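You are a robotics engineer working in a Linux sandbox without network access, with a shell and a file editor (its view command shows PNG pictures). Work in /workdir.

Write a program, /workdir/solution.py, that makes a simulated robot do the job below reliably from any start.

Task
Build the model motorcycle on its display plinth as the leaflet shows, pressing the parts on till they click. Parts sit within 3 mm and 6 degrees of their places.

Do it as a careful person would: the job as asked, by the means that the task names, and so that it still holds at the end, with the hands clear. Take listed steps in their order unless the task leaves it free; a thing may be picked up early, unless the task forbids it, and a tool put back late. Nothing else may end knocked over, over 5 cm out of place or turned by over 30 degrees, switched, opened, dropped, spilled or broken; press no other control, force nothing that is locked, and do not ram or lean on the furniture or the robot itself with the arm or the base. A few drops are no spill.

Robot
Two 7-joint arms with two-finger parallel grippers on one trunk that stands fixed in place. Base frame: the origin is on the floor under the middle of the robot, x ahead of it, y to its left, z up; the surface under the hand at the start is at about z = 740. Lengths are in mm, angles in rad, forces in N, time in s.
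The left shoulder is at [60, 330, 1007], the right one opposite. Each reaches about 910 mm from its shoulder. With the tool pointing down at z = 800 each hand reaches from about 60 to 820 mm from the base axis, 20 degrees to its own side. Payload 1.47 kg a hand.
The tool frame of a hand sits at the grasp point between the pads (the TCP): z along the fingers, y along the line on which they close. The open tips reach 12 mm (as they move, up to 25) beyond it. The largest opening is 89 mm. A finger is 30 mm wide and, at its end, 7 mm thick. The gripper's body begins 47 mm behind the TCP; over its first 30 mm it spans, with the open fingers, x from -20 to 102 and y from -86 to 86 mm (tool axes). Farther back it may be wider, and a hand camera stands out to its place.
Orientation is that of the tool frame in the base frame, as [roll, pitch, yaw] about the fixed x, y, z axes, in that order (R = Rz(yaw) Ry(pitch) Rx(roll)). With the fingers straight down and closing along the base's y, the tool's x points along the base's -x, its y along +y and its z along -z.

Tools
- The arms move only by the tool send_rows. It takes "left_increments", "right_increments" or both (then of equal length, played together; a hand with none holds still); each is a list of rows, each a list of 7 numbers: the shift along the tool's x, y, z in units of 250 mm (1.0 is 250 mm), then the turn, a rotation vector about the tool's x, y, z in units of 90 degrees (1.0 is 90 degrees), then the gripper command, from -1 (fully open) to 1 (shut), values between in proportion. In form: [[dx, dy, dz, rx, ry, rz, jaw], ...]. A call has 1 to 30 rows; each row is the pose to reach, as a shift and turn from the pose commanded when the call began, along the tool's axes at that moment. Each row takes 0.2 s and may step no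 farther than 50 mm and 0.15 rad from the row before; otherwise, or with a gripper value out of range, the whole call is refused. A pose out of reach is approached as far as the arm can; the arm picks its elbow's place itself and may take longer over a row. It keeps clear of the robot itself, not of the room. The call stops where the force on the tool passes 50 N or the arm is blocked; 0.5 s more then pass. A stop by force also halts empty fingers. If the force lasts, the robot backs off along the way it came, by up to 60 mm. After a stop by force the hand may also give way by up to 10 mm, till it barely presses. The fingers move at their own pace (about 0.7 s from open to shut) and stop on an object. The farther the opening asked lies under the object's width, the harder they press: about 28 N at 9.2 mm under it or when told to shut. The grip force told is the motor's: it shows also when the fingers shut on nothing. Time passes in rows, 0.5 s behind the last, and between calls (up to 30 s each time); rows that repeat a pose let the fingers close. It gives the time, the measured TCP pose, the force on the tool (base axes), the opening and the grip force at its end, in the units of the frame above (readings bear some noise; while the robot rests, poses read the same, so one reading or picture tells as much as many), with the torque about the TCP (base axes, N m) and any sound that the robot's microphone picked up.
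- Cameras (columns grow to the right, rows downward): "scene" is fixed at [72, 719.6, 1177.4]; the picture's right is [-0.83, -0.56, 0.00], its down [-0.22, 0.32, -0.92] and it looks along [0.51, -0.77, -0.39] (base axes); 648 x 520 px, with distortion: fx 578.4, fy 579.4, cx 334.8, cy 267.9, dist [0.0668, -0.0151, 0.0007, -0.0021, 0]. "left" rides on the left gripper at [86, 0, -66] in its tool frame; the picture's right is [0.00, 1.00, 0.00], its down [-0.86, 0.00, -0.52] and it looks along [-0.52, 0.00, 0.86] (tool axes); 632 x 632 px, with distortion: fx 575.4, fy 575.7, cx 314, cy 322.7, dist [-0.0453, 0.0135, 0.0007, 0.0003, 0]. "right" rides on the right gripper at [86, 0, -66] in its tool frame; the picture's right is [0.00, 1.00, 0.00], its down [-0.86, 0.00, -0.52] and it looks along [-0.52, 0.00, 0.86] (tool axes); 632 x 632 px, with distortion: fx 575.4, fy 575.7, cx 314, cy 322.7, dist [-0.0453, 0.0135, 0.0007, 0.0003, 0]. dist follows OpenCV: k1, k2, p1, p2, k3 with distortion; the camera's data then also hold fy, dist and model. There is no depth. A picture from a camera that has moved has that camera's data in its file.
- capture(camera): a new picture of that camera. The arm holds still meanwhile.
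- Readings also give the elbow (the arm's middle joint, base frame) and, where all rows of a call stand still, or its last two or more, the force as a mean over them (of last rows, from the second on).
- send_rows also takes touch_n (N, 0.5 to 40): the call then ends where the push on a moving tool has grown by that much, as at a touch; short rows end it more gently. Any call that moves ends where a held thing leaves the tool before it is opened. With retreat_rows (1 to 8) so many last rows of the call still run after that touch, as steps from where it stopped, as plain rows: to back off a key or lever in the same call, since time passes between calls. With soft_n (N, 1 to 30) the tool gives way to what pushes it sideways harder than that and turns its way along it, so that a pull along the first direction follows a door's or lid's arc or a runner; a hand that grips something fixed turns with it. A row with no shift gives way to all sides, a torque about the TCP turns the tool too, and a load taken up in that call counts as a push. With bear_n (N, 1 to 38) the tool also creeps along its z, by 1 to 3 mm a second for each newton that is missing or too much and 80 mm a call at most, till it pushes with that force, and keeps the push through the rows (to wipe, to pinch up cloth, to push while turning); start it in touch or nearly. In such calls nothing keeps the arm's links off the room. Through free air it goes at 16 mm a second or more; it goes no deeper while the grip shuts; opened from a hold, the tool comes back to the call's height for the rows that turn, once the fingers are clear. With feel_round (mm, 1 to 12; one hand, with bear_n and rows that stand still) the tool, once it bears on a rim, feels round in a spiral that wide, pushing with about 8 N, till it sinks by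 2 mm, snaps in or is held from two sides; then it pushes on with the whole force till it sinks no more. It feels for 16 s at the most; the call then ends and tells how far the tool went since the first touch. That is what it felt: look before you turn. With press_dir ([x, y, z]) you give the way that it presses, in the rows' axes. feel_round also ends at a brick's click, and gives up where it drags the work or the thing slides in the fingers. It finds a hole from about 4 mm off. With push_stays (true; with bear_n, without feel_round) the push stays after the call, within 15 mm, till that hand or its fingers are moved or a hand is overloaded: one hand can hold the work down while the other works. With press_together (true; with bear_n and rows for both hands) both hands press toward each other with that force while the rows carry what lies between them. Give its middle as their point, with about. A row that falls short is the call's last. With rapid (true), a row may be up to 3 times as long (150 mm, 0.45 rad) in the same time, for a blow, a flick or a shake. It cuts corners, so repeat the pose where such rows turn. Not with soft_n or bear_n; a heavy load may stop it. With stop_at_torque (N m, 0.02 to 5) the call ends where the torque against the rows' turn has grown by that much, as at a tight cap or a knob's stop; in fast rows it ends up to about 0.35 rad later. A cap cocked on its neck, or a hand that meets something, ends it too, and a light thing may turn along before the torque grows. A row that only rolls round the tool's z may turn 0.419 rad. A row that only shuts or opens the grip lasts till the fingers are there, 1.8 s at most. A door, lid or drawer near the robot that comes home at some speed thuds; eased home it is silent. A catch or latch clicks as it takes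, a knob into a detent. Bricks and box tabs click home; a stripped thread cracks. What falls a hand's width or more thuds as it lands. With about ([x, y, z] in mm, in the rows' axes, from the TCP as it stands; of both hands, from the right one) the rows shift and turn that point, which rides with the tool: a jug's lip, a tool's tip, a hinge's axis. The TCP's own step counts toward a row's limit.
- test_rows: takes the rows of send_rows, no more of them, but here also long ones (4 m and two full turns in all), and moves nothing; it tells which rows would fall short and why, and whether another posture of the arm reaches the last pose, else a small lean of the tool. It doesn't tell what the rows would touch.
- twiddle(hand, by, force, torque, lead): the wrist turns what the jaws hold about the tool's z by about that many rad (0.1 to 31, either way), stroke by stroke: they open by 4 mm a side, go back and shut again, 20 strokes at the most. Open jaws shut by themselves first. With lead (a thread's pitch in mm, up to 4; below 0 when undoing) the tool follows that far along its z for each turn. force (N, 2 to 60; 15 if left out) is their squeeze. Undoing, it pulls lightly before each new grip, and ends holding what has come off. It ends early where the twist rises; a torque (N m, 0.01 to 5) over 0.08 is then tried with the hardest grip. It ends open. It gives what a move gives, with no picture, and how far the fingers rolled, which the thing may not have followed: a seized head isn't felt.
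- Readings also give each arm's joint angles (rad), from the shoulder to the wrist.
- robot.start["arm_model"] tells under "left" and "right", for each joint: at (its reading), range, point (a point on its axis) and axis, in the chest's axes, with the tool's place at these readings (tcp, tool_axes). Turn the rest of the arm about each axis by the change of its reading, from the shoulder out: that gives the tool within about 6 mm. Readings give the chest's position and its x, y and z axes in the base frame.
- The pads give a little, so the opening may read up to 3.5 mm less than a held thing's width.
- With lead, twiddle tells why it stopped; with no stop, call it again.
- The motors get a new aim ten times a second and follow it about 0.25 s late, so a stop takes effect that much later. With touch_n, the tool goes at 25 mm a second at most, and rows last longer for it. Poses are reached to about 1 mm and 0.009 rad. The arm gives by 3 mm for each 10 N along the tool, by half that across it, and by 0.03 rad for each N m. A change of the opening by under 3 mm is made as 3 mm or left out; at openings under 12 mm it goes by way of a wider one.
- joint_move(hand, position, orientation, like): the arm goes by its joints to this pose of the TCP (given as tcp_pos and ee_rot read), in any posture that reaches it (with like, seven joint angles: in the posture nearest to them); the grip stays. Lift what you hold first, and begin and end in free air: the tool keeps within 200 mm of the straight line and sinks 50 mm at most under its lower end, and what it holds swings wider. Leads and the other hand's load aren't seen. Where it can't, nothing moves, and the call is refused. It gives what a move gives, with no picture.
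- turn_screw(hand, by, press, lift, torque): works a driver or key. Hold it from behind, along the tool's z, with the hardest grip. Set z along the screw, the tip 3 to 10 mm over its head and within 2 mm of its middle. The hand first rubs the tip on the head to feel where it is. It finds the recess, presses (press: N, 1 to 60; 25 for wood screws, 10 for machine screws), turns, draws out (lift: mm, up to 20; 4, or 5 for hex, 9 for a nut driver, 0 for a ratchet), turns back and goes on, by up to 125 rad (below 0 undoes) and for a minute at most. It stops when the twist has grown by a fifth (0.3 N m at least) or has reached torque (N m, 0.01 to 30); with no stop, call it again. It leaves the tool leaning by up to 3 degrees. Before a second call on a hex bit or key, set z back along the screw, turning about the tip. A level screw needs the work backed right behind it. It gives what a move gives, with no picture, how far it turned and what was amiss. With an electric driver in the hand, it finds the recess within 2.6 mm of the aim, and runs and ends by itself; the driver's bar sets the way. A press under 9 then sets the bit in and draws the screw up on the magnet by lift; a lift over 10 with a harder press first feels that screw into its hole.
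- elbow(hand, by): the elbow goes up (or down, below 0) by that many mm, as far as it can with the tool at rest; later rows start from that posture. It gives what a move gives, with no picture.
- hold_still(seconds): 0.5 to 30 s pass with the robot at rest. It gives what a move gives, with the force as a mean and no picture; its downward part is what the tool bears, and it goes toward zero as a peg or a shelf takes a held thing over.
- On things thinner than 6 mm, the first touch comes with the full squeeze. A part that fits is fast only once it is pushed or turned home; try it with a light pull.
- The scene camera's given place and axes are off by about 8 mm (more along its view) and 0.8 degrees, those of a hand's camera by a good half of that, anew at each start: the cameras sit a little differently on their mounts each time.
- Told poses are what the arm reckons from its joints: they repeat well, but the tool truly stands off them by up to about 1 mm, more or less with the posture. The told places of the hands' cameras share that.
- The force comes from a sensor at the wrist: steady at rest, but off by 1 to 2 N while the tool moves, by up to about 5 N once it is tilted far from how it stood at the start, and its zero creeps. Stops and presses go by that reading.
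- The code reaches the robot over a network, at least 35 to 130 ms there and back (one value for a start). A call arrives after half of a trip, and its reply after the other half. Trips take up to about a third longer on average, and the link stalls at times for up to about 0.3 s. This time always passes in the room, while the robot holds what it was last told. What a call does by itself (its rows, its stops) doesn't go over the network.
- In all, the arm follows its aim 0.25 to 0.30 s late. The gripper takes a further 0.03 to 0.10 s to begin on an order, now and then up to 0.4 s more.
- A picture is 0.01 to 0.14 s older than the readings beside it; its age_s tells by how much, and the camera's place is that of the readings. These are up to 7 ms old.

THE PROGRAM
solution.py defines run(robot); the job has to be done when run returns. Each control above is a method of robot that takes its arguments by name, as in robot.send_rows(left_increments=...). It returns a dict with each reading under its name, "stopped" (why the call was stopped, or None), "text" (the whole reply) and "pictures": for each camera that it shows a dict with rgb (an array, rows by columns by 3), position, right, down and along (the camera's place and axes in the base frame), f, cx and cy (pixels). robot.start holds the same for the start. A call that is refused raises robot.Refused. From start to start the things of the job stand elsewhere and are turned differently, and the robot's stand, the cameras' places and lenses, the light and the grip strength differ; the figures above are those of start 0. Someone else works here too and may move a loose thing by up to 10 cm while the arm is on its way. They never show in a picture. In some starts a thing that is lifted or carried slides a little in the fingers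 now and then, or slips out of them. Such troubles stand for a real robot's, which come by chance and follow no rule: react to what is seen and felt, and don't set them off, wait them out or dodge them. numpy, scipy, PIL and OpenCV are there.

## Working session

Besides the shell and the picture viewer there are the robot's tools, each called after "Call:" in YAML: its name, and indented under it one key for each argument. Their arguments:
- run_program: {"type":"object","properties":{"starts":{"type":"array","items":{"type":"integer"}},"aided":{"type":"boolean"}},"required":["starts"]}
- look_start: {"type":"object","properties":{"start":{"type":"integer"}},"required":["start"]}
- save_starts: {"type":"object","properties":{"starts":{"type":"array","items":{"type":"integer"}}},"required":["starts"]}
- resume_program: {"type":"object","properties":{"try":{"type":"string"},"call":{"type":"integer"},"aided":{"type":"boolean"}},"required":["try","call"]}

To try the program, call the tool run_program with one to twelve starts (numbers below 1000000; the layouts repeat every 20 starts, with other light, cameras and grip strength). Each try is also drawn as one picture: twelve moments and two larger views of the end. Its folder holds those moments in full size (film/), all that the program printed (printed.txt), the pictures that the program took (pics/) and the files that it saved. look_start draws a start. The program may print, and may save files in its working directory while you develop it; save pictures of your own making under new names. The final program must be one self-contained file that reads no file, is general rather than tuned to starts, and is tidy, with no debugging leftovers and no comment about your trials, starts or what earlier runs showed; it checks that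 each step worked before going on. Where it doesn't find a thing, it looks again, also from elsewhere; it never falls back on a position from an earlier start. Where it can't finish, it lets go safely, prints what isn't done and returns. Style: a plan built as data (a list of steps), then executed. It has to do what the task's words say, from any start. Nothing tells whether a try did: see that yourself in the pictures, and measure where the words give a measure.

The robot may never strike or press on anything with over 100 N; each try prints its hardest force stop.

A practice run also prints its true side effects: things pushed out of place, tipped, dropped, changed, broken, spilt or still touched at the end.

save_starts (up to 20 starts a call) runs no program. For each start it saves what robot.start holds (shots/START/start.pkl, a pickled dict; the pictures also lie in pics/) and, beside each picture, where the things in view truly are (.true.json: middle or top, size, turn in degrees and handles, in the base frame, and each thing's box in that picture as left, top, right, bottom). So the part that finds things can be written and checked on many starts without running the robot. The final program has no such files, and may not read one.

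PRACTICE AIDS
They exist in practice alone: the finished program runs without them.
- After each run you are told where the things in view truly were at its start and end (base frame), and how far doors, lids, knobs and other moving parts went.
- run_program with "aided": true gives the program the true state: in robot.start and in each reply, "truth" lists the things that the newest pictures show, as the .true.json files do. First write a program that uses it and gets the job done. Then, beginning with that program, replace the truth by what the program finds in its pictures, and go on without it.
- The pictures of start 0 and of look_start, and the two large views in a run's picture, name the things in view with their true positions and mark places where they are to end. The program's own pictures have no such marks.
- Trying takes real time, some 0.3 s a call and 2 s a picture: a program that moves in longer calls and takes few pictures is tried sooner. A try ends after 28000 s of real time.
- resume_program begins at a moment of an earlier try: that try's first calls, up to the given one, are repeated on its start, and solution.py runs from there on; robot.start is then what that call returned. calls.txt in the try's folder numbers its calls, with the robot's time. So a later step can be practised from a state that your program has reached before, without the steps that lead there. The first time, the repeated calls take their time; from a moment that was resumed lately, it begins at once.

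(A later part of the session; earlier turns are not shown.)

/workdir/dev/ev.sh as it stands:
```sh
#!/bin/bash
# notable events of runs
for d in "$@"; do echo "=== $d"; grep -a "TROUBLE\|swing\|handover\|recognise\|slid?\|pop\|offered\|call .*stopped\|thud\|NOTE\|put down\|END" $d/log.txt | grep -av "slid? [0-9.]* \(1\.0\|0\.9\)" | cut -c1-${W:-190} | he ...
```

```bash
cd /workdir; awk '/##### handlebar/{f=1} f' runs/034_start98/log.txt | head -70 | cut -c1-220; ls runs/034_start98 | head -100 | tr '\n' ' '
```

```text
436 532s ##### handlebar 0
441 539s laid right cost 0.0 [ 0.06  0.24  0.06 -0.01  0.03  0.05] 0.75
444 544s grasped 10.5 10.4 28.8 [ 0.52 -0.14 -0.2  -0.21 -0.1  -0.01]
446 545s inhand [-0.2   0.14 -0.62 -0.18  0.03 -0.47] 0.72 plinth [-0.51  0.9   0.02] 0.0
449 548s slid? 8.37 1.01 0.72 [ 0.06  0.04 -0.22 -0.06 -0.01  0.06]
449 548s inhand [ 0.05  0.01 -0.19 -0.07  0.01  0.07] 0.72 plinth [-0.53  1.32  0.04] 0.78
449 548s at [-0.61 -1.27 34.98  0.23 -0.06  0.01]
451 551s slid? 8.05 0.99 0.69 [ 0.01 -0.03 -0.05  0.02  0.01  0.06]
451 551s inhand [-0.02 -0.04 -0.01  0.04 -0.05  0.03] 0.7 plinth [-0.56  1.47  0.08] 0.72
451 551s at [ 0.8   0.24 16.23  0.09  0.03 -0.16]
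452 553s height [ 0.15 -0.29  8.13 -0.43 -0.1  -0.16] [0. 0. 0.]
453 555s height [ 0.34  0.31  1.43  0.09 -0.03 -0.16] [ 0.46 -0.44  0.7 ]
453 555s height [ 0.34  0.31  1.43  0.09 -0.03 -0.16] [ 0.46 -0.44  0.7 ]
453 555s height [ 0.34  0.31  1.43  0.09 -0.03 -0.16] [ 0.46 -0.44  0.7 ]
453 555s height [ 0.34  0.31  1.43  0.09 -0.03 -0.16] [ 0.46 -0.44  0.7 ]
453 555s height [ 0.34  0.31  1.43  0.09 -0.03 -0.16] [ 0.46 -0.44  0.7 ]
453 555s    push 0 [ 0.46 -0.44  0.7 ] 0.0
456 558s after [ 0.98  1.32  2.24  1.9  -2.61 -0.37] 0.72 plinth [-0.5   1.74  0.07]
462 566s touch [-0.69  0.59 -1.62  0.06 -0.07 -0.03]
468 574s touch [ 0.22  0.23 -2.03  0.1  -0.3  -0.16]
469 576s steady [ 0.29 -3.52 25.5 ]
469 576s    push 45 [0.21 0.08 0.1 ] 0.0
470 577s    push 45 [ 0.26 -0.42  4.6 ] 0.44
471 578s    push 45 [-1.18  0.5   9.7 ] 0.68
472 579s    push 45 [-0.27 -0.48 15.1 ] 0.91
473 581s    push 45 [-1.3   0.42 18.  ] 1.05
474 582s    push 45 [-0.92 -0.92 22.  ] 1.26
475 584s    push 45 [-1.32  0.22 25.4 ] 1.95
476 586s    push 45 [-1.71  0.45 28.8 ] 2.18
477 587s    push 45 [-1.5  -1.67 32.7 ] 2.28
478 589s    push 45 [-2.94  0.26 36.2 ] 2.4
479 590s    push 45 [-2.99 -1.34 40.3 ] 2.5
480 592s    push 45 [-4.48  1.2  42.19] 2.73
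481 594s    push 45 [-3.72 -0.48 45.09] 2.73
483 597s TROUBLE the handlebar has not clicked
494 608s == saved s089_locate_handlebar.pkl cpu 75 MB 272
494 608s recognise handlebar 140 False 235 0 [ 70.04   2.37 195.32] [ 0. -0.  1.]
494 608s recognise handlebar 140 True 5512 0.37 [ 58.69 116.44  45.76] [ 0.58 -0.56  0.59]
495 608s    short right 5 right hand would fall short: row 2, 3, 4, 5 (row 2: the arm is stretched; short by 29.0 mm and 0.052 rad; no clear posture reaches the last pose from here)
496 608s    short right 24 right hand would fall short: row 11, 12, 13, 14, 15, 16, 17, 18, 19, 20, 21, 22, 23, 24 (row 11: the arm is stretched; short by 8.0 mm and 0.279 rad; no clear posture reaches the last pose from
497 608s    short right 24 right hand would fall short: row 5, 6, 7, 8, 9, 10, 11, 12, 13, 14, 15, 16, 17, 18, 19, 20, 21, 22, 23, 24 (row 5: joint 7 at its end (1 is at the shoulder); short by 5.0 mm and 0.244 rad; no c
501 640s    short right 18 right hand would fall short: row 12, 13, 14, 15, 16, 17, 18 (row 12: joint 7 at its end (1 is at the shoulder); short by 3.0 mm and 1.885 rad; another posture of the arm reaches the last pose)
502 640s    short right 16 right hand would fall short: row 11, 12, 13, 14, 15, 16 (row 11: joint 7 at its end (1 is at the shoulder); short by 5.0 mm and 0.052 rad; another posture of the arm reaches the last pose)
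503 640s    short right 29 right hand would fall short: row 6, 7, 8, 9, 10, 11, 12, 27, 28, 29 (row 6: joint 7 at its end (1 is at the shoulder); short by 4.0 mm and 0.244 rad; another posture of the arm reaches the last
507 644s    short right 19 right hand would fall short: row 5, 6, 7, 8, 9, 10, 11, 12, 13, 14, 15, 16, 17, 18, 19 (row 5: the arm is stretched; short by 5.0 mm and 0.07 rad; no clear posture reaches the last pose from he
508 644s    short right 22 right hand would fall short: row 6, 7, 8, 9, 10, 11, 12, 13, 14, 15, 16, 17, 18, 19, 20, 21, 22 (row 6: the arm is stretched; short by 6.0 mm and 0.349 rad; no clear posture reaches the last po
509 644s    short right 29 right hand would fall short: row 7, 8, 9, 10, 11, 12, 13, 14, 15, 16, 17, 18, 19, 20, 21, 22, 23, 24, 25, 26, 27, 28, 29 (row 7: the arm is stretched; short by 6.0 mm and 0.14 rad; no clear pos
510 644s    short right 10 right hand would fall short: row 1, 2, 3, 4, 5, 6, 7, 8, 9, 10 (row 1: the arm is stretched; short by 5.0 mm and 0.052 rad; no clear posture reaches the last pose from here; it does with the to
511 644s    short right 27 right hand would fall short: row 3, 4, 5, 6, 7, 8, 9, 10, 11, 12, 13, 14, 15, 16, 17, 18, 19, 20, 21, 22, 23, 24, 25, 26, 27 (row 3: the arm is stretched; short by 4.0 mm and 0.209 rad; no clea
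512 644s    short right 20 right hand would fall short: row 3, 4, 5, 6, 7, 8, 9, 10, 11, 12, 13, 14, 15, 16, 17, 18, 19, 20 (row 3: the arm is stretched; short by 7.0 mm and 0.279 rad; no clear posture reaches the last p
513 644s    short right 21 right hand would fall short: row 2, 3, 4, 5, 6, 7, 8, 9, 10, 11, 12, 13, 14, 15, 16, 17, 18, 19, 20, 21 (row 2: the arm is stretched; short by 3.0 mm and 0.14 rad; no clear posture reaches the 
514 644s    short right 28 right hand would fall short: row 2, 3, 4, 5, 6, 7, 8, 9, 10, 11, 12, 13, 14, 15, 16, 17, 18, 19, 20, 21, 22, 23, 24, 25, 26, 27, 28 (row 2: the arm is stretched; short by 3.0 mm and 0.14 rad; n
515 644s    short right 22 right hand would fall short: row 2, 3, 4, 5, 6, 7, 8, 9, 10, 11, 12, 13, 14, 15, 16, 17, 18, 19, 20, 21, 22 (row 2: the arm is stretched; short by 3.0 mm and 0.349 rad; no clear posture reaches
518 646s == saved s090_locate_handlebar.pkl cpu 120 MB 272
518 646s recognise handlebar 140 False 235 0 [ 58.69 116.44  45.76] [ 0.58 -0.56  0.59]
525 653s    short right 18 right hand would fall short: row 12, 13, 14, 15, 16 (row 12: joint 7 at its end (1 is at the shoulder); short by 1.0 mm and 0.908 rad; another posture of the arm reaches the last pose)
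528 658s == saved s091_locate_handlebar.pkl cpu 122 MB 272
528 658s recognise handlebar 140 False 235 0 [ 58.69 116.44  45.76] [ 0.58 -0.56  0.59]
535 666s    short right 18 right hand would fall short: row 12, 13, 14, 15, 16, 17 (row 12: joint 1, 7 at its end (1 is at the shoulder); short by 4.0 mm and 1.379 rad; another posture of the arm reaches the last pose)
538 670s == saved s092_locate_handlebar.pkl cpu 125 MB 272
538 670s recognise handlebar 140 False 235 0.32 [ -21.02 -320.62   11.85] [ 0.32 -0.06  0.94]
539 670s    short right 24 right hand would fall short: row 12 (row 12: joint 7 at its end (1 is at the shoulder); short by 4.0 mm and 3.211 rad; another posture of the arm reaches the last pose)
540 670s    short right 6 right hand would fall short: row 1, 2, 3, 4, 5, 6 (row 1: the arm would meet the robot's body; short by 23.0 mm and 0.035 rad; another posture of the arm reaches the last pose)
541 670s    short right 24 right hand would fall short: row 1, 2, 3, 4, 5, 6, 7, 8, 9, 10, 11, 12, 13, 23, 24 (row 1: joint 7 at its end (1 is at the shoulder); short by 4.0 mm and 0.122 rad; another posture of the arm r
542 670s    short right 24 right hand would fall short: row 13, 14, 15, 16, 17, 18, 19, 20, 21, 22, 23, 24 (row 13: the arm would meet the robot's body; short by 7.0 mm and 3.072 rad; another posture of the arm reaches t
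543 670s    short right 10 right hand would fall short: row 1, 2, 3, 4, 5, 6, 7, 8, 9, 10 (row 1: the arm would meet the robot's body; short by 8.0 mm and 0.017 rad; another posture of the arm reaches the last pose)
544 670s    short right 24 right hand would fall short: row 1, 2, 3, 4, 5, 6, 7, 8, 9, 10, 11, 12, 22, 23, 24 (row 1: joint 7 at its end (1 is at the shoulder); short by 7.0 mm and 0.122 rad; another posture of the arm r
545 670s    short right 19 right hand would fall short: row 13 (row 13: joint 7 at its end (1 is at the shoulder); short by 6.0 mm and 3.176 rad; another posture of the arm reaches the last pose)
546 670s    short right 12 right hand would fall short: row 1, 2, 3, 4, 5, 6, 7, 8, 9, 10, 11, 12 (row 1: joint 7 at its end (1 is at the shoulder); short by 19.0 mm and 0.122 rad; another posture of the arm reaches the 
547 670s    short right 28 right hand would fall short: row 1, 2, 3, 4, 5, 6, 7, 8, 9, 10, 11, 12, 22, 23, 24, 25, 26, 27, 28 (row 1: joint 7 at its end (1 is at the shoulder); short by 7.0 mm and 0.279 rad; another post
calls.txt film film.png log.txt pics printed.txt s001_cal.pkl s002_v_wide_wheel_laid.pkl s003_v_wide_wheel.pkl s004_v_wide_wheel.pkl s005_v_wide_wheel.pkl s006_v_wide_wheel_after.pkl s007_wide_wheel.pkl s008_v_frame_laid.pkl s009_locate_frame.pkl s010_close_frame.pkl s011_v_found_frame.pkl s012_v_frame_laid.pkl s013_v_frame.pkl s014_v_frame.pkl s015_v_frame.pkl s016_v_frame_after.pkl s017_frame.pkl s018_v_engine_laid.pkl s019_v_engine.pkl s020_v_engine.pkl s021_v_engine.pkl s022_v_engine_after.pkl s023_engine.pkl s024_v_rear_cylinder_laid.pkl s025_v_rear_cylinder.pkl s026_v_rear_cylinder.pkl s027_v_rear_cylinder.pkl s028_v_rear_cylinder_after.pkl s029_rear_cylinder.pkl s030_v_front_cylinder_laid.pkl s031_v_front_cylinder.pkl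 s032_v_front_cylinder.pkl s033_v_front_cylinder.pkl s034_v_front_cylinder_after.pkl s035_front_cylinder.pkl s036_v_exhaust_laid.pkl s037_v_exhaust.pkl s038_v_exhaust.pkl s039_v_exhaust.pkl s040_v_exhaust_after.pkl s041_exhaust.pkl s042_v_backbone_laid.pkl s043_v_backbone.pkl s044_v_backbone.pkl s045_v_backbone.pkl s046_v_backbone_after.pkl s047_backbone.pkl s048_v_fender_laid.pkl s049_v_fender.pkl s050_v_fender.pkl s051_v_fender.pkl s052_v_fender_after.pkl s053_fender.pkl s054_v_saddle_laid.pkl s055_v_saddle.pkl s056_v_saddle.pkl s057_v_saddle.pkl s058_v_saddle_after.pkl s059_saddle.pkl s060_v_tank_laid.pkl s061_v_tank.pkl s062_v_tank.pkl s063_v_tank.pkl s064_v_tank_after.pkl s065_tank.pkl s066_v_narrow_wheel_laid.pkl s067_v_narrow_wheel.pkl s068_v_narrow_wheel.pkl s069_v_narrow_wheel.pkl s070_v_narrow_wheel_after.pkl s071_narrow_wheel.pkl s072_v_fork_laid.pkl s073_v_fork.pkl s074_v_fork.pkl s075_v_fork.pkl s076_v_fork_after.pkl s077_fork.pkl s078_v_lamp_laid.pkl s079_v_lamp.pkl s080_v_lamp.pkl s081_v_lamp.pkl s082_v_lamp_after.pkl s083_lamp.pkl s084_v_handlebar_laid.pkl s085_v_handlebar.pkl s086_v_handlebar.pkl s087_v_handlebar.pkl s088_v_handlebar_after.pkl s089_locate_handlebar.pkl s090_locate_handlebar.pkl s091_locate_handlebar.pkl s092_locate_handlebar.pkl s093_locate_handlebar.pkl s094_close_handlebar.pkl 
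```

```bash
cd /workdir/dev; cat clips.py; python clips.py 034; python clips.py 032; cd ..; N=30 W=170 dev/ev.sh runs/034_start8* runs/034_start9[0-7]
```

```text
import glob,re,sys
for d in sorted(sum([glob.glob(f'/workdir/runs/{r}_start*') for r in sys.argv[1:]],[])):
    try: L=open(d+'/log.txt',errors='ignore').read().splitlines()
    except: continue
    out=[];name='';last=0;mode='h'
    for i,l in enumerate(L):
        if '#####' in l: name=l.split('##### ')[1].rsplit(' ',1)[0]
        m=re.search(r'push (\S+) \[(.*)\] (\S+)',l)
        if m: last=float(m[2].split()[2]); mode='P' if m[1]=='45' else 'h'
        if re.search(r' touch \[',l): last=0; mode='P'
        if "'snap" in l or "'pop" in l: out.append(f"{name[:5]} {mode}{last:.0f}"+('POP' if 'pop' in l else ''))
        if 'not clicked' in l: out.append(f'{name[:5]} NO{last:.0f}')
    print(d[14:].ljust(12),' | '.join(out))
034_start81  frame P28 | engin h25 | exhau h21 | backb h7 | fende h19 | saddl h11 | tank P27 | fork P21 | lamp P18 | handl P11 | pilli h2
034_start84  frame h19 | engin P29 | exhau P23 | backb h12 | fende h20 | saddl P20 | tank h22 | fork P25 | lamp P16 | handl P27 | pilli h3
034_start90  frame h21 | engin P29 | exhau h14 | backb h14 | fende h20 | saddl P25 | tank h14 | fork P23 | lamp P22 | handl P36 | pilli h3
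034_start91  frame h13 | engin h23 | exhau P26 | backb h13 | fende h20 | saddl h12 | tank P24 | fork P21 | lamp P10 | handl P16 | pilli h1
034_start93  frame h10 | engin h26 | exhau h19 | backb h16 | fende h21 | saddl P19 | tank h25 | fork P27 | lamp P23 | handl P18 | pilli h3
034_start95  frame h19 | engin h22 | exhau P23 | backb h21 | fende h18 | saddl P20 | tank P26 | fork P23 | lamp P10 | handl P37 | pilli h3
034_start96  frame h21 | engin h21 | exhau h24 | backb h13 | fende h19 | saddl h13 | tank h17 | fork P16 | lamp P20 | handl P16 | pilli h3
034_start97  frame h22 | engin h20 | exhau h24 | backb h18 | fende h24 | saddl h13 | tank h18 | fork P28 | lamp P16 | handl P27 | pilli h2
034_start98  frame h22 | engin h20 | exhau h20 | backb h22 | fende h20 | saddl h13 | tank P28 | fork P27 | lamp P19 | handl NO45 | handl P45
032_start48  frame h19 | engin h22 | exhau h10 | backb h24 | fende h24 | saddl h12 | tank h18 | fork P26 | lamp P19 | handl P37 | pilli h3
032_start62  frame h20 | engin P24 | exhau h24 | backb h20 | fende h22 | saddl P17 | tank h20 | fork P12 | lamp P12 | handl P12 | pilli h2
032_start65  frame h20 | engin h19 | exhau h13 | backb h19 | fende h23 | saddl P17 | tank h14 | fork P25 | lamp P17 | handl P39 | pilli h2
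032_start67  frame P26 | engin h20 | exhau h17 | backb h18 | fende h25 | saddl P18 | tank h17 | fork P31 | lamp P15 | handl P32 | pilli h2
032_start69  frame h12 | engin P25 | exhau h20 | backb h13 | fende h19 | saddl h12 | tank P24 | fork P25 | lamp P12 | handl P28 | pilli h2
032_start79  frame P24 | engin h20 | exhau h16 | backb h8 | fende P24 | saddl h13 | tank h20 | fork P12 | lamp P17 | handl P35 | pilli h3
=== runs/034_start81
234 294s TROUBLE the fingers missed the fender
239 303s TROUBLE the fender is not where it seemed to be
249 312s recognise fender 140 False 400 0.89 [-370.72  -20.09   29.21] [-0.   -0.01  1.  ]
262 325s recognise fender 14 False 400 0.86 [-370.68  -20.13   29.2 ] [-0. -0.  1.]
319 402s slid? 4.2 1.66 0.67 [ 1.66 -0.62 -2.2   0.08  0.46  0.27]
565 724s END ['snap', 'snap', 'snap', 'snap', 'snap', 'snap', 'snap', 'snap', 'snap', 'snap'] 0 []
=== runs/034_start84
37 40s swing left [-320.07   60.19  162.7  -180.     -0.25   -0.  ] False
314 369s slid? 5.97 1.12 0.71 [ 2.4   0.39 -1.17  0.42  0.94  0.18]
334 388s swing right [ 320.1    60.14  162.91 -180.      0.14    0.  ] False
550 670s END ['snap', 'snap', 'snap', 'snap', 'snap', 'snap', 'snap', 'snap', 'snap', 'snap'] 0 []
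=== runs/034_start90
297 373s slid? 5.08 1.48 0.72 [ 1.77 -0.18 -1.75 -0.51  0.43 -0.53]
380 484s slid? 4.71 1.18 0.73 [ 0.39 -0.62  0.1   0.01 -2.44  2.83]
471 610s TROUBLE the plinth is no longer where it was
486 627s recognise plinth 140 False 306 0.85 [ 1.67  1.97 25.05] [-0. -0.  1.]
499 654s recognise plinth 14 False 306 0.88 [ 1.58  2.04 25.14] [-0. -0.  1.]
511 683s TROUBLE the right pannier missed its pegs
573 757s END ['snap', 'snap', 'snap', 'snap', 'snap', 'snap', 'snap', 'snap', 'snap', 'snap'] 0 []
=== runs/034_start91
171 209s slid? 0.2 41.32 0.75 [ 0.73  0.41 -0.62  1.79  0.39 -5.59]
282 338s slid? 5.59 1.19 0.69 [ 1.31  0.29 -1.68 -0.09  0.4   0.11]
523 631s END ['snap', 'snap', 'snap', 'snap', 'snap', 'snap', 'snap', 'snap', 'snap', 'snap'] 0 []
=== runs/034_start93
123 136s swing right [-29.49  -0.09 150.24  -0.03 165.21  -0.39] False
525 624s END ['snap', 'snap', 'snap', 'snap', 'snap', 'snap', 'snap', 'snap', 'snap', 'snap'] 0 []
=== runs/034_start95
94 117s    call send_rows {} {'stopped': 'stopped in row 4 (right hand): the held thing left the tool; the commanded pose is now the measured one'}
95 118s TROUBLE the engine slipped out of the fingers
104 126s recognise engine 140 False 468 0.83 [ 107.2  -114.47   25.06] [ 0.01 -0.    1.  ]
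116 138s recognise engine 14 False 468 0.76 [ 106.99 -114.5    25.21] [0. 0. 1.]
585 723s END ['snap', 'snap', 'snap', 'snap', 'snap', 'snap', 'snap', 'snap', 'snap', 'snap'] 0 []
=== runs/034_start96
61 77s TROUBLE the frame is not where it seemed to be
72 90s recognise frame 140 False 616 0.86 [-158.99 -158.3    50.15] [-0. -0.  1.]
81 106s recognise frame 14 False 616 0.88 [-159.07 -158.38   50.09] [-0. -0.  1.]
197 253s slid? 3.43 2.59 0.81 [ 1.82  0.48 -2.18  1.35  0.27 -5.05]
208 267s TROUBLE the exhaust missed its pegs
309 383s slid? 3.06 2.21 0.71 [ 2.66 -0.12 -1.69 -0.2   0.33 -0.26]
537 666s END ['snap', 'snap', 'snap', 'snap', 'snap', 'snap', 'snap', 'snap', 'snap', 'snap'] 0 []
=== runs/034_start97
242 293s TROUBLE the fingers missed the saddle
246 294s swing left [-386.7  -150.14   84.16    0.01  179.99   -0.01] False
253 308s TROUBLE the saddle is not where it seemed to be
262 316s recognise saddle 140 False 150 0.96 [-317.28  -99.71    6.41] [-0.   -0.01  1.  ]
274 327s recognise saddle 14 False 150 0.96 [-317.21  -99.65    6.35] [ 0.   -0.01  1.  ]
306 366s slid? 5.64 1.39 0.72 [ 1.68  0.18 -1.92  0.18  0.34  0.07]
535 660s END ['snap', 'snap', 'snap', 'snap', 'snap', 'snap', 'snap', 'snap', 'snap', 'snap'] 0 []
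```

```bash
cd /workdir; cat src/b_models.py; cat dev/x2.py; cat dev/hooks.py; cat dev/build.py
```

```text
# ---------------------------------------------------------------- the kit (x to the motorcycle's front, z up)

def chock(paint, x, z, half):
    ramp = prism(paint, -half - 4, half + 4, (16, 0), (37, 0), (37, 11.5), (34, 11.5))
    wall = hull(paint, [(u, half + y, w) for u in (-19, 19) for y, w in ((0, 0), (4, 0), (4, 21), (2, 21), (0, 15.3))])
    return moved(ends(ramp) + pair(wall), shift(x, 0, z))


def wheel(tread, shoulder, half, axle):
    tyre = [(-half, 46.9), (-shoulder, 51.85), (-tread, 53.6), (tread, 53.6), (shoulder, 51.85), (half, 46.9)]
    return moved(lathe('rubber', (0, 0, 0), Y, tyre, 48) + tube('chrome', 2.2, (0, -axle, 0), (0, axle, 0)), shift(0, 0, 53.2))


def rounded(paint, rim, levels):
    """A body that is symmetric in y: its rim (x, half width), scaled and shifted at each level."""
    return hull(paint, [(x * long + ahead, side * y * wide, z) for z, long, wide, ahead in levels
                        for side in (1, -1) for x, y in rim])


TABLE = box('table', -900, 900, -500, 500, -40, -6)
BOARD = box('wood', -440, 440, -250, 100, -6, 0)
PLINTH = (slab('walnut', -204.5, 204.5, 51.4, 0, 16, 1.5) + box('brass', -34, 34, -48, -39.1, 16, 16.4)
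          + slab('black', -62, -33, 32, 16, 36) + slab('black', 16, 46, 32, 16, 36)
          + peg('chrome', (-40, 0, 36), 3, 13.6) + peg('chrome', (24, 0, 36), 3, 13.6)
          + chock('black', -136, 16, 15.4) + chock('black', 136, 16, 12.4))
STANDS = [
    moved(chock('stand', 0, 0, 15.4), shift(-320, 60, 0)),
    moved(chock('stand', 0, 0, 12.4), shift(320, 60, 0)),
    moved(slab('stand', -78.85, -68.85, 5, 0, 8) + slab('stand', 62.15, 72.15, 5, 0, 30), shift(338.15, -85, 0)),
    moved(slab('stand', -55.2, -45.2, 5, 0, 107) + slab('stand', 5.8, 15.8, 14, 0, 10)
          + tube('stand', 2.2, (10.8, -23, 12), (10.8, 23, 12)), shift(350.2, -13, 0)),
    moved(slab('stand', -4.7, 4.8, 13.9, 0, 8) + pair(box('stand', -27.8, -16, 52.2, 58, 0, 27.9)), shift(384.7, -180, 0)),
    moved(slab('stand', -9, 10.3, 5, 0, 8), shift(269.5, -185, 0)),
]
LEAFLET = moved(prism('paper', -420, 420, (130, -6), (310, 330), (450, 330), (450, -6)), turn(Z, 90))

WIDE_WHEEL = wheel(8.2, 11.8, 14.55, 24)
NARROW_WHEEL = wheel(5.2, 8.8, 11.6, 22)
FRAME = (slab('black', -40.2, 75.8, 21, 0, 4) + hole(-10.2, 0, 4, 3.1) + hole(53.8, 0, 4, 3.1)
         + box('black', -38.2, 15.8, -42, -20.9, 0, 4, 2.5)
         + peg('black', (-30.2, -28.8, 4), 2, 6) + peg('black', (7.8, -28.8, 4), 2, 6)
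         + slab('black', -52.2, -27.2, 23.5, 66, 70, 2.5) + lathe('black', (-33.2, 0, 70), Z, [(0, 5), (2, 5)])
         + peg('black', (-33.2, 0, 72), 2, 5.8)
         + slab('black', 101.9, 113.7, 7, 87, 94, 1.5) + peg('black', (107.8, 0, 94), 2, 6)
         + pair(box('black', 41.8, 77.8, 20.9, 36, 0.7, 4, 4.5) + peg('black', (-47.2, 9, 70), 2, 6)
                + tube('black', 2.3, (-37.2, 21.5, 3), (-37.2, 21.5, 66.5))
                + tube('black', 2.3, (-50.05, 21.5, 67.25), (-97.75, 21.5, 40.2))
                + tube('black', 2.3, (-36.7, 21.5, 2.3), (-97.1, 21.5, 33))
                + box('black', -113.7, -98.7, 19.3, 22.8, 36.3, 41) + box('black', -113.7, -109.3, 19.3, 22.8, 26.3, 37)
                + box('black', -103.1, -98.7, 19.3, 22.8, 26.3, 37)
                + tube('black', 2.4, (74.1, 18, 3.5), (81.7, 17.1, 15.8), (106.7, 5, 87))))
ENGINE = (slab('alloy', -44.8, 43, 18, 0, 9.6, 1.5) + cushion('alloy', -44.8, -9.2, 18, 7, 33.2, 3.5, 3, 1)
          + lathe('alloy', (17.05, 0, 18), Y, [(-18, 19.2), (-15, 21.9), (15, 21.9), (18, 19.2)], 24)
          + moved(ends(moved(lathe('alloy', (0, 0, 0), Z, [(-14, 12.6), (0, 12.6)], 24) + peg('alloy', (0, 0, 0), 3, 12.4),
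                             shift(14.5, 0, 38.5) @ turn(Y, 22.5))), shift(17.05, 0, 0))
          + hull('chrome', np.vstack([lathe('chrome', (x, 0, 18.3), Y, [(17, r), (21.5, r), (24, r - 2)])[0][1]
                                      for x, r in ((-27.4, 10.9), (16.05, 9.2))]))
          + lathe('chrome', (17.05, 0, 20.7), Y, [(-17, 10.9), (-21, 9.6), (-22, 8)])
          + box('chrome', -38.2, -15.4, -20.5, -17, 11.4, 28.7))
ENGINE = [(paint, np.maximum(points, (-99, -99, 0))) for paint, points in ENGINE]
FIN_PITCH = 2.66
CYLINDER = (disc('black', 0.5, 32.4, 9.8) + hole(0, 0, 0, 3.4) + disc('alloy', 0, 1, 12.2) + disc('alloy', 31.9, 32.9, 13.9)
            + [s for k in range(1, 12) for s in disc('fins', FIN_PITCH * k, 1 + FIN_PITCH * k, 12.2 if k < 8 else 13.9)]
            + lathe('chrome', (0, 0, 0), Z, [(32.9, 12.5), (36.2, 12.1), (38.2, 10.8), (39.7, 8)], 24))
EXHAUST = (box('black', -23.6, 26, -4.05, 11.8, 0, 6.5, 1.5) + hole(-17.8, 7.7, 6.5, 2.1) + hole(20.2, 7.7, 6.5, 2.1)
           + tube('chrome', 4.65, (-97.3, -0.4, 11.9), (-7.7, -0.4, 11.9)) + tube('chrome', 4.65, (-85.75, -0.4, 21.4), (-7.8, -0.4, 21.4))
           + tube('chrome', 2.8, (-9, -0.4, 11.9), (80, -0.3, 12.5), (88.7, 0.2, 17.6), (93.8, 2.7, 45.9), (82.9, 16.9, 60.15))
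           + tube('chrome', 2.8, (-9, -0.4, 21.4), (2.1, 0.2, 20.8), (8.1, -0.2, 24.65), (12.2, 2.3, 50.2), (18.2, 17.8, 62.4)))
BACKBONE = (slab('black', -79.85, -44, 9, 15.1, 18.7, 1.5) + slab('black', -79.85, -67, 9, 8, 15.1, 1.5)
            + peg('black', (-74.85, 0, 18.7), 2, 6) + peg('black', (-56.85, 0, 18.7), 2, 6)
            + tube('black', 2.7, (-43.8, 0, 17.6), (-30.9, 0, 33.5), (62, 0, 34.8))
            + slab('black', -22.85, 45.15, 7, 32, 38, 2) + peg('black', (-10.85, 0, 38), 2, 6) + peg('black', (35.15, 0, 38), 2, 6)
            + slab('black', 60.15, 74.15, 7, 30, 37, 1.5) + tube('black', 4.9, (75.2, 0, 39.6), (64.6, 0, 59.35))
            + slab('black', 57.15, 71.15, 7, 59, 65, 2.5) + peg('black', (64.15, 0, 65), 2, 6))
FENDER = (arch('blue', -1.3, -7.3, 31.8, 173.7, [(18, 50.9), (17.2, 55.2), (14.2, 57.7), (5, 59.6)], 14)
          + slab('blue', 45.65, 63.65, 14, 29, 35, 1.5) + slab('blue', -9.35, 24.65, 8, 44, 54)
          + peg('blue', (-3.35, 0, 54), 2, 6) + peg('blue', (18.65, 0, 54), 2, 6)
          + moved(cushion('red', -5.8, 5.8, 8.7, -3, 7.65, 2, 2, 0.5), shift(-53.8, 0, 18.2) @ turn(Y, -65))
          + pair(hole(57.65, 9, 35, 2.1) + box('black', -35.35, 24.65, 26.3, 49, 0, 3, 2) + box('black', -9, -2.4, 19.7, 28, 0, 3)
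                 + peg('black', (-21.35, 40, 3), 2, 6) + peg('black', (10.65, 40, 3), 2, 6)
                 + tube('chrome', 1.5, (-33, 22.3, 35.2), (31, 22.3, 35.2))
                 + tube('chrome', 1.4, (-27.7, 22.3, 35.2), (-27.7, 27.7, 24), (-27.7, 27.7, 3))
                 + tube('chrome', 1.4, (18.8, 22.3, 35.2), (18.8, 27.7, 24), (18.8, 27.7, 3))))
SADDLE = rounded('leather', [(-28.4, 5), (-27.55, 13.8), (-22.9, 21.5), (-17.4, 24.7), (-9, 25.05), (-1, 24.2), (7, 20.6),
                             (22.6, 11), (26.45, 6.9), (27.8, 2)],
                 [(0, 1, 1, 0), (7, 1, 1, 0), (10, 0.95, 0.95, 0), (12.3, 0.8, 0.8, 0)]) + hole(2, 0, 0, 2.2) + hole(20, 0, 0, 2.2)
TANK = (rounded('blue', [(-40.9, 5), (-39.2, 8.4), (-33.5, 13.6), (-26, 17.7), (-17, 21.9), (-6, 26), (6, 26.9), (17.5, 27),
                         (27, 24.5), (35.9, 19.9), (40, 11.2), (41, 3)],
                [(0, 1.03, 1.01, 0), (7, 1, 1, 0), (13.6, 0.937, 0.972, 2.2), (20.5, 0.782, 0.837, 3.9), (24, 0.605, 0.644, 7),
                 (25.5, 0.3, 0.25, 9)])
        + cushion('chrome', -14, 27, 4.1, 21, 26.2, 1.5, 1.5, 0.3) + hole(-22.5, 0, 0, 2.2) + hole(23.5, 0, 0, 2.2)
        + pair(lathe('chrome', (19.9, 14, 18), Z, [(0, 3.9), (8.7, 3.9), (9.7, 2.4)])))
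FORK = (slab('chrome', -56.2, -36.2, 23, 107, 113, 4.5) + hole(-50.2, 0, 113, 2.2)
        + slab('chrome', -29.5, -21.4, 22, 77, 82, 2) + slab('chrome', -21.4, -2.2, 7, 77, 82, 1.5)
        + peg('chrome', (-17.2, 0, 82), 2, 6) + peg('chrome', (-7.2, 0, 82), 2, 6)
        + arch('blue', 10.8, 12, 39.5, 132.3, [(14.5, 51.8), (14, 54.9), (11.5, 57.2), (4, 58.7)], 9)
        + pair(peg('chrome', (-42.2, 9, 113), 2, 6) + tube('chrome', 2.9, (-41.3, 19, 107.4), (-12.7, 19, 56))
               + tube('alloy', 4.1, (-12.7, 19, 56), (6.9, 19, 20.6)) + box('alloy', 3.3, 18.3, 17.3, 20.8, 14.3, 19)
               + box('alloy', 3.3, 7.7, 17.3, 20.8, 4.3, 15) + box('alloy', 13.9, 18.3, 17.3, 20.8, 4.3, 15)))
HANDLEBAR = (slab('black', -4.9, 5.5, 13.9, 8, 14, 1.5) + tube('chrome', 2, (0, -19, 21.8), (0, 19, 21.8))
             + pair(hole(0.4, 9, 14, 2.1) + tube('chrome', 1.6, (0, 3.2, 14), (0, 3.2, 22))
                    + tube('chrome', 2, (0, 19, 21.8), (-10.8, 40.4, 31.1), (-15.9, 46.7, 31.1))
                    + tube('black', 3.2, (-15.9, 46.7, 31.1), (-26.9, 62, 31.1))
                    + tube('chrome', 0.9, (-10, 40.5, 32), (-6.8, 43.8, 46.3))
                    + lathe('chrome', (-7.3, 45, 51.2), X, [(-0.8, 5.3), (0.8, 5.3)])))
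LAMP = (slab('chrome', -8.7, 10, 6, 8, 14, 1.5)
        + lathe('chrome', (0, 0, 27.85), X, [(-12.8, 1), (-10.5, 6), (-7, 9.9), (1, 13.2), (9.7, 14), (11.9, 10.9), (13.5, 5)], 24))
PANNIER = (slab('leather', -28.1, 28.1, 9.5, 0, 28, 4.4) + cushion('leather', -28.4, 28.4, 10.2, 27.9, 38.2, 5, 8, 0.3)
           + ends(hole(16, 0, 0, 2.2) + pair(box('strap', 11.8, 16.15, 9, 9.9, 12.1, 32.2) + box('chrome', 11.1, 16.9, 9, 10.4, 17.2, 21.25))))
PAD = cushion('leather', -24, 24, 16, 0, 12, 8, 5.4, 0.6) + ends(hole(11, 0, 0, 2.2))


def run(robot):
    import glob
    job,_=load(glob.glob('/workdir/runs/032_start65/s*_v_handlebar_after.pkl')[0],robot)
    DEV['out']=sys.stdout; DEV['quiet']=True
    step=next(s for s in PLAN if s.name=='handlebar'); job.parts['handlebar'].pose=step.seat
    press=job.press; job.press=lambda hand,down,*a: press(hand,unit(0.1*X-Z),*a)
    log(job.poke(step))

# ---- development hooks
import os, sys, time, pickle, resource, copy
np.set_printoptions(precision=2, suppress=True, linewidth=200)
DEV = dict(n=0, clock=0, shots=0, out=None, saves=0, quiet=False)
def tw(T): return np.round(to_twist(T) * [1, 1, 1, 57.296, 57.296, 57.296], 2)
def log(*a):
    if DEV['out'] is None: DEV['out'] = open('log.txt', 'w')
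    a = [round(float(x), 2) if isinstance(x, (float, np.floating)) else x for x in a]
    print(f"{DEV['n']} {DEV['clock']:.0f}s", *[str(x).replace('np.float64', '') for x in a], file=DEV['out'], flush=True)
def overlay(scene, view, zoom=1, box=None, g=0.6, hot=()):
    im = ((view.rgb[..., ::-1] / 255.) ** g * 255).astype(np.uint8)
    x0, y0, x1, y1 = box or (0, 0, *view.size)
    A = np.array([[zoom, 0, (0.5 - x0) * zoom - 0.5], [0, zoom, (0.5 - y0) * zoom - 0.5]])
    im = cv2.warpAffine(im, A, (int((x1 - x0) * zoom), int((y1 - y0) * zoom)), flags=cv2.INTER_CUBIC)
    shown = scene.in_view(view); covers = scene.covers(view, shown)
    for th, T in shown.items():
        uv = view.edges(th.shape, T, covers, max(1.5, 4 / zoom))[1]
        for u in uv @ A[:, :2].T + A[:, 2]: cv2.circle(im, (int(round(u[0])), int(round(u[1]))), 0 if zoom < 1.4 else 1, (0, 0, 255) if th.hand or th in hot else (0, 255, 0), -1)
    return im
class Spy:
    def __init__(s, robot): s.r = robot; s.start = robot.start; s.Refused = robot.Refused
    def __getattr__(s, k):
        f = getattr(s.r, k)
        def call(**kw):
            r = f(**kw); DEV['n'] += 1; DEV['clock'] = r.get('clock', DEV['clock'])
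            if k == 'test_rows':
                if 'fall short' in r['text']: log('   short', list(kw)[0][:5], len(list(kw.values())[0]), r['text'].replace('\n', ' ')[:330])
                return r
            odd = {a: (b[:230] if isinstance(b, str) else b) for a, b in r.items() if not a.startswith(('left_', 'right_', 'chest', 'stopped in', 'stops so far')) and a not in ('text', 'clock', 'pictures', 'truth', 'taken') and b is not None and 'joints allow' not in a}
            if 'changed by as much' in odd.get('stopped', ''): odd['stopped'] = 'touch'
            if odd and odd != {'stopped': 'touch'}: log('   call', k, {a: b for a, b in kw.items() if 'incr' not in a and a != 'press_dir'}, odd)
            return r
        return call
def snapshot(job, views=()):
    def keep(v):
        d = {k: x for k, x in v.__dict__.items() if k not in ('smooth', 'rgb', 'hand')}
        return dict(d, side=v.hand.side, jpg=cv2.imencode('.jpg', np.ascontiguousarray(v.rgb[..., ::-1]), [1, 97, cv2.IMWRITE_JPEG_SAMPLING_FACTOR, cv2.IMWRITE_JPEG_SAMPLING_FACTOR_444])[1])
    start = job.link.robot.start
    return dict(n=DEV['n'], hands=[dict({k: v for k, v in h.__dict__.items() if k not in ('link', 'other')}, load=h.load and h.load.name) for h in job.hands],
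        plinth=job.scene.plinth.pose, views=[keep(v) for v in views], sounds=job.link.sounds,
        parts={k: {a: (b.side if a == 'hand' and b else bool(b) if a == 'base' else b) for a, b in p.__dict__.items() if a != 'shape'} for k, p in job.parts.items()},
        start=dict(start, pictures={k: dict(p, rgb=np.zeros((8, 8, 3), np.uint8)) for k, p in start['pictures'].items()}),
        reply={k: v for k, v in job.link.reply.items() if k != 'pictures'})
def save(job, tag, views=()):
    if DEV['quiet']: return
    DEV['saves'] += 1; name = f"s{DEV['saves']:03d}_{tag.replace(' ', '_')}.pkl"; pickle.dump(snapshot(job, views), open(name, 'wb'))
    if len(views) != 1: log('== saved', name, 'cpu', round(time.process_time()), 'MB', resource.getrusage(0).ru_maxrss // 1024)
def shot(job, view, tag, hot=()): save(job, 'v ' + tag, [view])
class Offline:
    start = None; Refused = Exception
def load(path, robot=Offline, job=None):
    st = pickle.load(open(path, 'rb')); spy = Spy(robot); spy.start = st['start']; DEV['n'] = st['n']
    job = job or Job(spy); job.link.reply = st['reply']; job.link.sounds = st['sounds']; job.link.robot = spy
    for h, d in zip(job.hands, st['hands']): h.__dict__.update(d); h.load = job.parts.get(h.load)
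    job.scene.plinth.pose = st['plinth']
    for k, d in st['parts'].items():
        p = job.parts[k]; p.__dict__.update(d); p.base = job.scene.plinth if p.base else None
        if p.hand: p.hand = job.hands[p.hand == 'right']
    views = []
    for d in st['views']:
        v = View(dict(st['start']['pictures'][d['side']], rgb=cv2.imdecode(d['jpg'], 1)[..., ::-1])); v.__dict__.update(d); v.hand = job.hands[d['side'] == 'right']; views.append(v)
    return job, views
import glob,sys
def source(): return ''.join(open(f).read() for f in sorted(glob.glob('/workdir/src/*.py')))
if __name__=='__main__':
    s=source()
    if 'final' in sys.argv: s=''.join(l for l in s.splitlines(True) if not l.rstrip().endswith('#dev')).replace('view = self.look(hand, {part: loose','self.look(hand, {part: loose').replace('view = self.look(hand, {plinth','self.look(hand, {plinth')
    else: s+=open('/workdir/dev/hooks.py').read()+''.join('\n'+open(f).read() for f in sys.argv[1:])
    open('/workdir/solution.py','w').write(s.rstrip()+'\n')
```

```bash
cd /workdir; for d in runs/034_start* runs/032_start*; do echo "== $d"; awk '/##### handlebar/{f=1} /##### right/{f=0} /TROUBLE/{f=0} f' $d/log.txt | grep -a "after\|touch \[\|push 45\|snap" | sed -e 's/^[0-9]* [0-9]*s *//' -e 's/push 45 //' -e 's/call send_rows.*/SNAP/' -e 's/plinth.*//' | tr -s ' ' | tr '\n' '|' ; echo; done
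```

```text
== runs/034_start81
after [ 1.08 0.82 2.22 1.09 -3.43 -1.44] 0.66 |touch [-0.4 0.75 -1.09 -0.15 -0.25 0.08]|touch [ 0.19 -0.67 -2.24 0.08 -0.31 -0.04]|[-0.01 -0.2 0.2 ] 0.0|[-0.44 -0.37 5.6 ] 0.45|[-0.06 -0.6 11.4 ] 0.65|SNAP|[-0.1 -0.9 17.7] 1.73|
== runs/034_start84
after [ 0.94 1. 2.1 0.99 -2.51 -0.19] 0.65 |touch [ 0.7 0.55 -1.75 -0.14 -0. 0.05]|touch [-0.12 0.07 -1.21 -0.01 -0.03 0.02]|[-0.22 -0.18 -0.2 ] 0.0|[ 0.27 -0.34 5. ] 0.57|[-0.33 -0.28 10.1 ] 0.9|[ 0.18 -1.24 15.1 ] 1.73|[-0.23 -0.31 19.1 ] 1.96|[-1.34 -0.3 23.1 ] 2.01|[-1.44 -0.3 27. ] 2.11|SNAP|[-3.06 -1.45 30.2 ] 2.88|
== runs/034_start90
after [ 0.92 0.52 1.37 -0.28 -2.96 -0.76] 0.71 |touch [-0. -0.25 -1.71 0.45 0.2 -0.07]|touch [ 0.3 -0.14 -1.99 -0.2 -0.12 0.18]|[-0.21 -0.4 0.3 ] 0.0|[ 0.1 -0.3 5.7] 0.61|[-0.2 -0.79 12. ] 0.84|[-0.7 -0.87 18.2 ] 0.85|[ 0.48 -2.3 23. ] 1.99|[-1.09 -1.06 26.5 ] 2.12|[-1.29 -1.25 30.8 ] 2.33|[-2.49 -1.72 35.6 ] 2.44|SNAP|[-4.39 -1.78 40.31] 2.87|
== runs/034_start91
after [ 0.92 1.01 1.77 0.53 -2.51 -1.27] 0.73 |touch [ 0.16 0.53 -1.9 -0.07 -0.12 0.2 ]|touch [-0.25 -0.26 -1.59 -0.05 0.04 0.17]|[ 0.1 -0.1 0.5] 0.0|[-0.5 -0.08 5.2 ] 0.47|[-0.4 0.03 10.8 ] 0.77|[-0.21 -0.57 16. ] 0.97|SNAP|[-0.91 -0.25 18.2 ] 2.22|
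== runs/034_start93
after [ 1.04 1.12 2.48 1.47 -3.2 -0.74] 0.72 |touch [ 0.19 0.23 -1.66 -0.19 -0.03 -0. ]|touch [ 0.38 0.16 -2.49 -0.25 -0.02 0.03]|[-0.12 -0.19 0.4 ] 0.0|[-0.57 0.36 4.4 ] 0.04|[-0.53 -0.95 9.8 ] 0.29|[-0.69 -0.54 15.4 ] 1.0|[-0.55 -0.16 18.5 ] 1.22|SNAP|[-1.3 -0.47 22.2 ] 1.8|
== runs/034_start95
after [ 0.83 0.9 2.74 0.94 -2.61 -0.33] 0.73 |touch [-0.92 0.83 -1.77 0.23 0.2 -0.13]|touch [ 0.95 0.01 -2.4 -0.01 -0.01 -0.12]|[ 0.28 -0.32 0.3 ] 0.0|[-0.01 -0.21 4.2 ] 0.39|[ 0.28 -0.53 9.2 ] 0.59|[-0.52 -0.58 14.8 ] 1.13|[ 0.61 -0.27 19.3 ] 1.78|[-0.87 0.03 23.1 ] 1.92|[-1.35 0.16 26.6 ] 1.94|[-2.04 0.3 30. ] 2.17|[-1.38 -0.35 33.4 ] 2.25|[-2.86 -0.05 37.2 ] 2.28|SNAP|[-4.36 -0.15 40.61] 2.8|
== runs/034_start96
after [ 0.88 0.92 2.7 1.22 -2.82 -0.43] 0.68 |touch [ 0.15 0.13 -0.16 -0.29 -0.23 -0.06]|touch [ 0.3 -0.47 -2.13 -0.42 0. 0.33]|[0.19 0.11 0.4 ] 0.0|[ 0.72 -0.35 5.5 ] 0.47|[-0.22 0.4 10.6 ] 0.7|[-0.06 -0.58 16.1 ] 0.91|SNAP|[-0.28 -2. 18.5 ] 2.04|
== runs/034_start97
after [ 0.99 1.23 2.02 0.95 -2.65 -0.65] 0.73 |touch [-0.34 0.59 -1.06 -0.34 -0.43 -0.3 ]|touch [-0.18 -0.14 -1.26 0.03 -0.13 -0.01]|[-0.2 0.01 0.2 ] 0.0|[ 0.18 -0.41 4.9 ] 0.52|[-0.7 0.41 9.7 ] 0.66|[-0.43 -0.5 15.1 ] 0.87|[-0.43 -0.41 18.9 ] 1.1|[ 0.53 -1.84 24. ] 1.74|[-1.03 -0.4 26.9 ] 1.97|SNAP|[-2.34 -0.36 30.5 ] 2.7|
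== runs/034_start98
after [ 0.98 1.32 2.24 1.9 -2.61 -0.37] 0.72 |touch [-0.69 0.59 -1.62 0.06 -0.07 -0.03]|touch [ 0.22 0.23 -2.03 0.1 -0.3 -0.16]|[0.21 0.08 0.1 ] 0.0|[ 0.26 -0.42 4.6 ] 0.44|[-1.18 0.5 9.7 ] 0.68|[-0.27 -0.48 15.1 ] 0.91|[-1.3 0.42 18. ] 1.05|[-0.92 -0.92 22. ] 1.26|[-1.32 0.22 25.4 ] 1.95|[-1.71 0.45 28.8 ] 2.18|[-1.5 -1.67 32.7 ] 2.28|[-2.94 0.26 36.2 ] 2.4|[-2.99 -1.34 40.3 ] 2.5|[-4.48 1.2 42.19] 2.73|[-3.72 -0.48 45.09] 2.73|
== runs/032_start48
after [ 0.91 1.33 2.27 2.05 -2.55 -0.31] 0.74 |touch [-0.67 0.23 -2.03 0.11 -0.39 -0.03]|touch [ 0.1 -0.27 -1.87 -0.13 -0.21 -0.08]|[ 0.48 -0.25 0.3 ] 0.0|[ 0.04 -0.61 4.6 ] 0.3|[ 1.25 -0.62 9.3 ] 0.4|[ 0.93 0.21 15.2 ] 0.6|[ 1.13 -0.81 18.9 ] 0.8|[ 0.76 -0.47 22.4 ] 0.9|[-0.51 0.95 26. ] 1.5|[ 0.39 -0.24 29.9 ] 1.9|[ 0.24 0.38 33. ] 2.0|[ 1.21 -1.12 37. ] 2.0|SNAP|[ 1.15 0.39 39.7 ] 2.5|
== runs/032_start62
after [ 0.77 0.95 1.98 0.72 -2.25 0.02] 0.74 |touch [-0.48 0.2 -2.16 0.1 0.21 0.43]|touch [ 0.79 -0.35 -1.56 -0.35 0.05 -0.06]|[ 0.21 -0.19 -0.1 ] 0.0|[ 1.33 -0.33 5.7 ] 0.6|[ 1. -1.36 11.9 ] 0.9|SNAP|[ 2.14 -1.8 18.79] 2.2|
== runs/032_start65
after [ 0.77 1.3 2.76 1.13 -2.49 -0.43] 0.72 |touch [-0.57 0.24 -0.59 -0.09 -0.28 -0. ]|touch [-0.19 -0.34 -3.15 0.08 0.35 0.3 ]|[ 0. 0.1 -0. ] 0.0|[0.52 0.4 5.1 ] 0.2|[ 0.84 1.11 12.3 ] 0.5|[ 1.05 1.11 18.4 ] 0.8|[ 0.56 1.33 21.9 ] 1.2|[ 0.37 1.44 26. ] 1.6|[ 1.19 2.03 30.39] 1.7|[ 1. 2.14 34.79] 1.9|[ 1.31 2.15 38.89] 2.0|SNAP|[ 4.7 1.19 43.99] 2.5|
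== runs/032_start67
after [ 0.98 0.06 2.99 -0.14 -3.49 -0.88] 0.71 |touch [-0.12 -0.03 -1.29 -0.2 0.03 -0.06]|touch [-0.23 -0.27 -2.2 -0.14 0.15 0.18]|[ 0.01 0.1 -0.1 ] 0.0|[0.32 0.27 4.7 ] 0.6|[ 1.48 -0.22 10.5 ] 0.8|[ 0.1 0.17 15.9 ] 1.2|[-0.13 -0.12 19.6 ] 1.6|[ 1.15 -0.42 24.4 ] 1.7|[ 2. -1.09 29.4 ] 1.9|[ 1.06 -0.13 32.5 ] 2.2|SNAP|[ 3.89 -2.45 37.6 ] 2.7|
== runs/032_start69
after [ 0.85 0.95 3.01 0.56 -2.88 -0.71] 0.68 |touch [-0. 0.27 -0.63 0.03 0.02 -0.13]|touch [ 0.49 0.17 -1.24 0.15 -0.02 -0.01]|[-0.2 0.4 -0.1] 0.0|[ 0.48 -0.51 5.8 ] 0.4|[ 0.17 -0.32 12.2 ] 0.7|[ 0.44 -2.23 19. ] 1.4|[ 0.13 -2.64 24. ] 1.7|[ 0.72 -1.85 28.3 ] 1.9|SNAP|[ 2.41 -1.66 33. ] 2.4|
== runs/032_start79
after [ 0.81 1.1 2.81 1.02 -2.81 -0.69] 0.66 |touch [-0.08 0.31 -1.82 -0.27 0.09 -0.01]|touch [-0.4 -0.5 -2.2 0.05 0.04 0.06]|[-0.28 -0.22 -0.1 ] 0.0|[ 0.73 -0.24 6.1 ] 0.4|[ 1.22 -0.1 12.5 ] 0.6|[ 1.1 -1.02 19.2 ] 1.4|[ 1.93 -1.35 24.5 ] 1.6|[ 2.25 -1.52 29.7 ] 1.7|[ 2.36 -1.62 34.7 ] 2.1|SNAP|[ 3.78 -1.8 40.1 ] 2.7|
```

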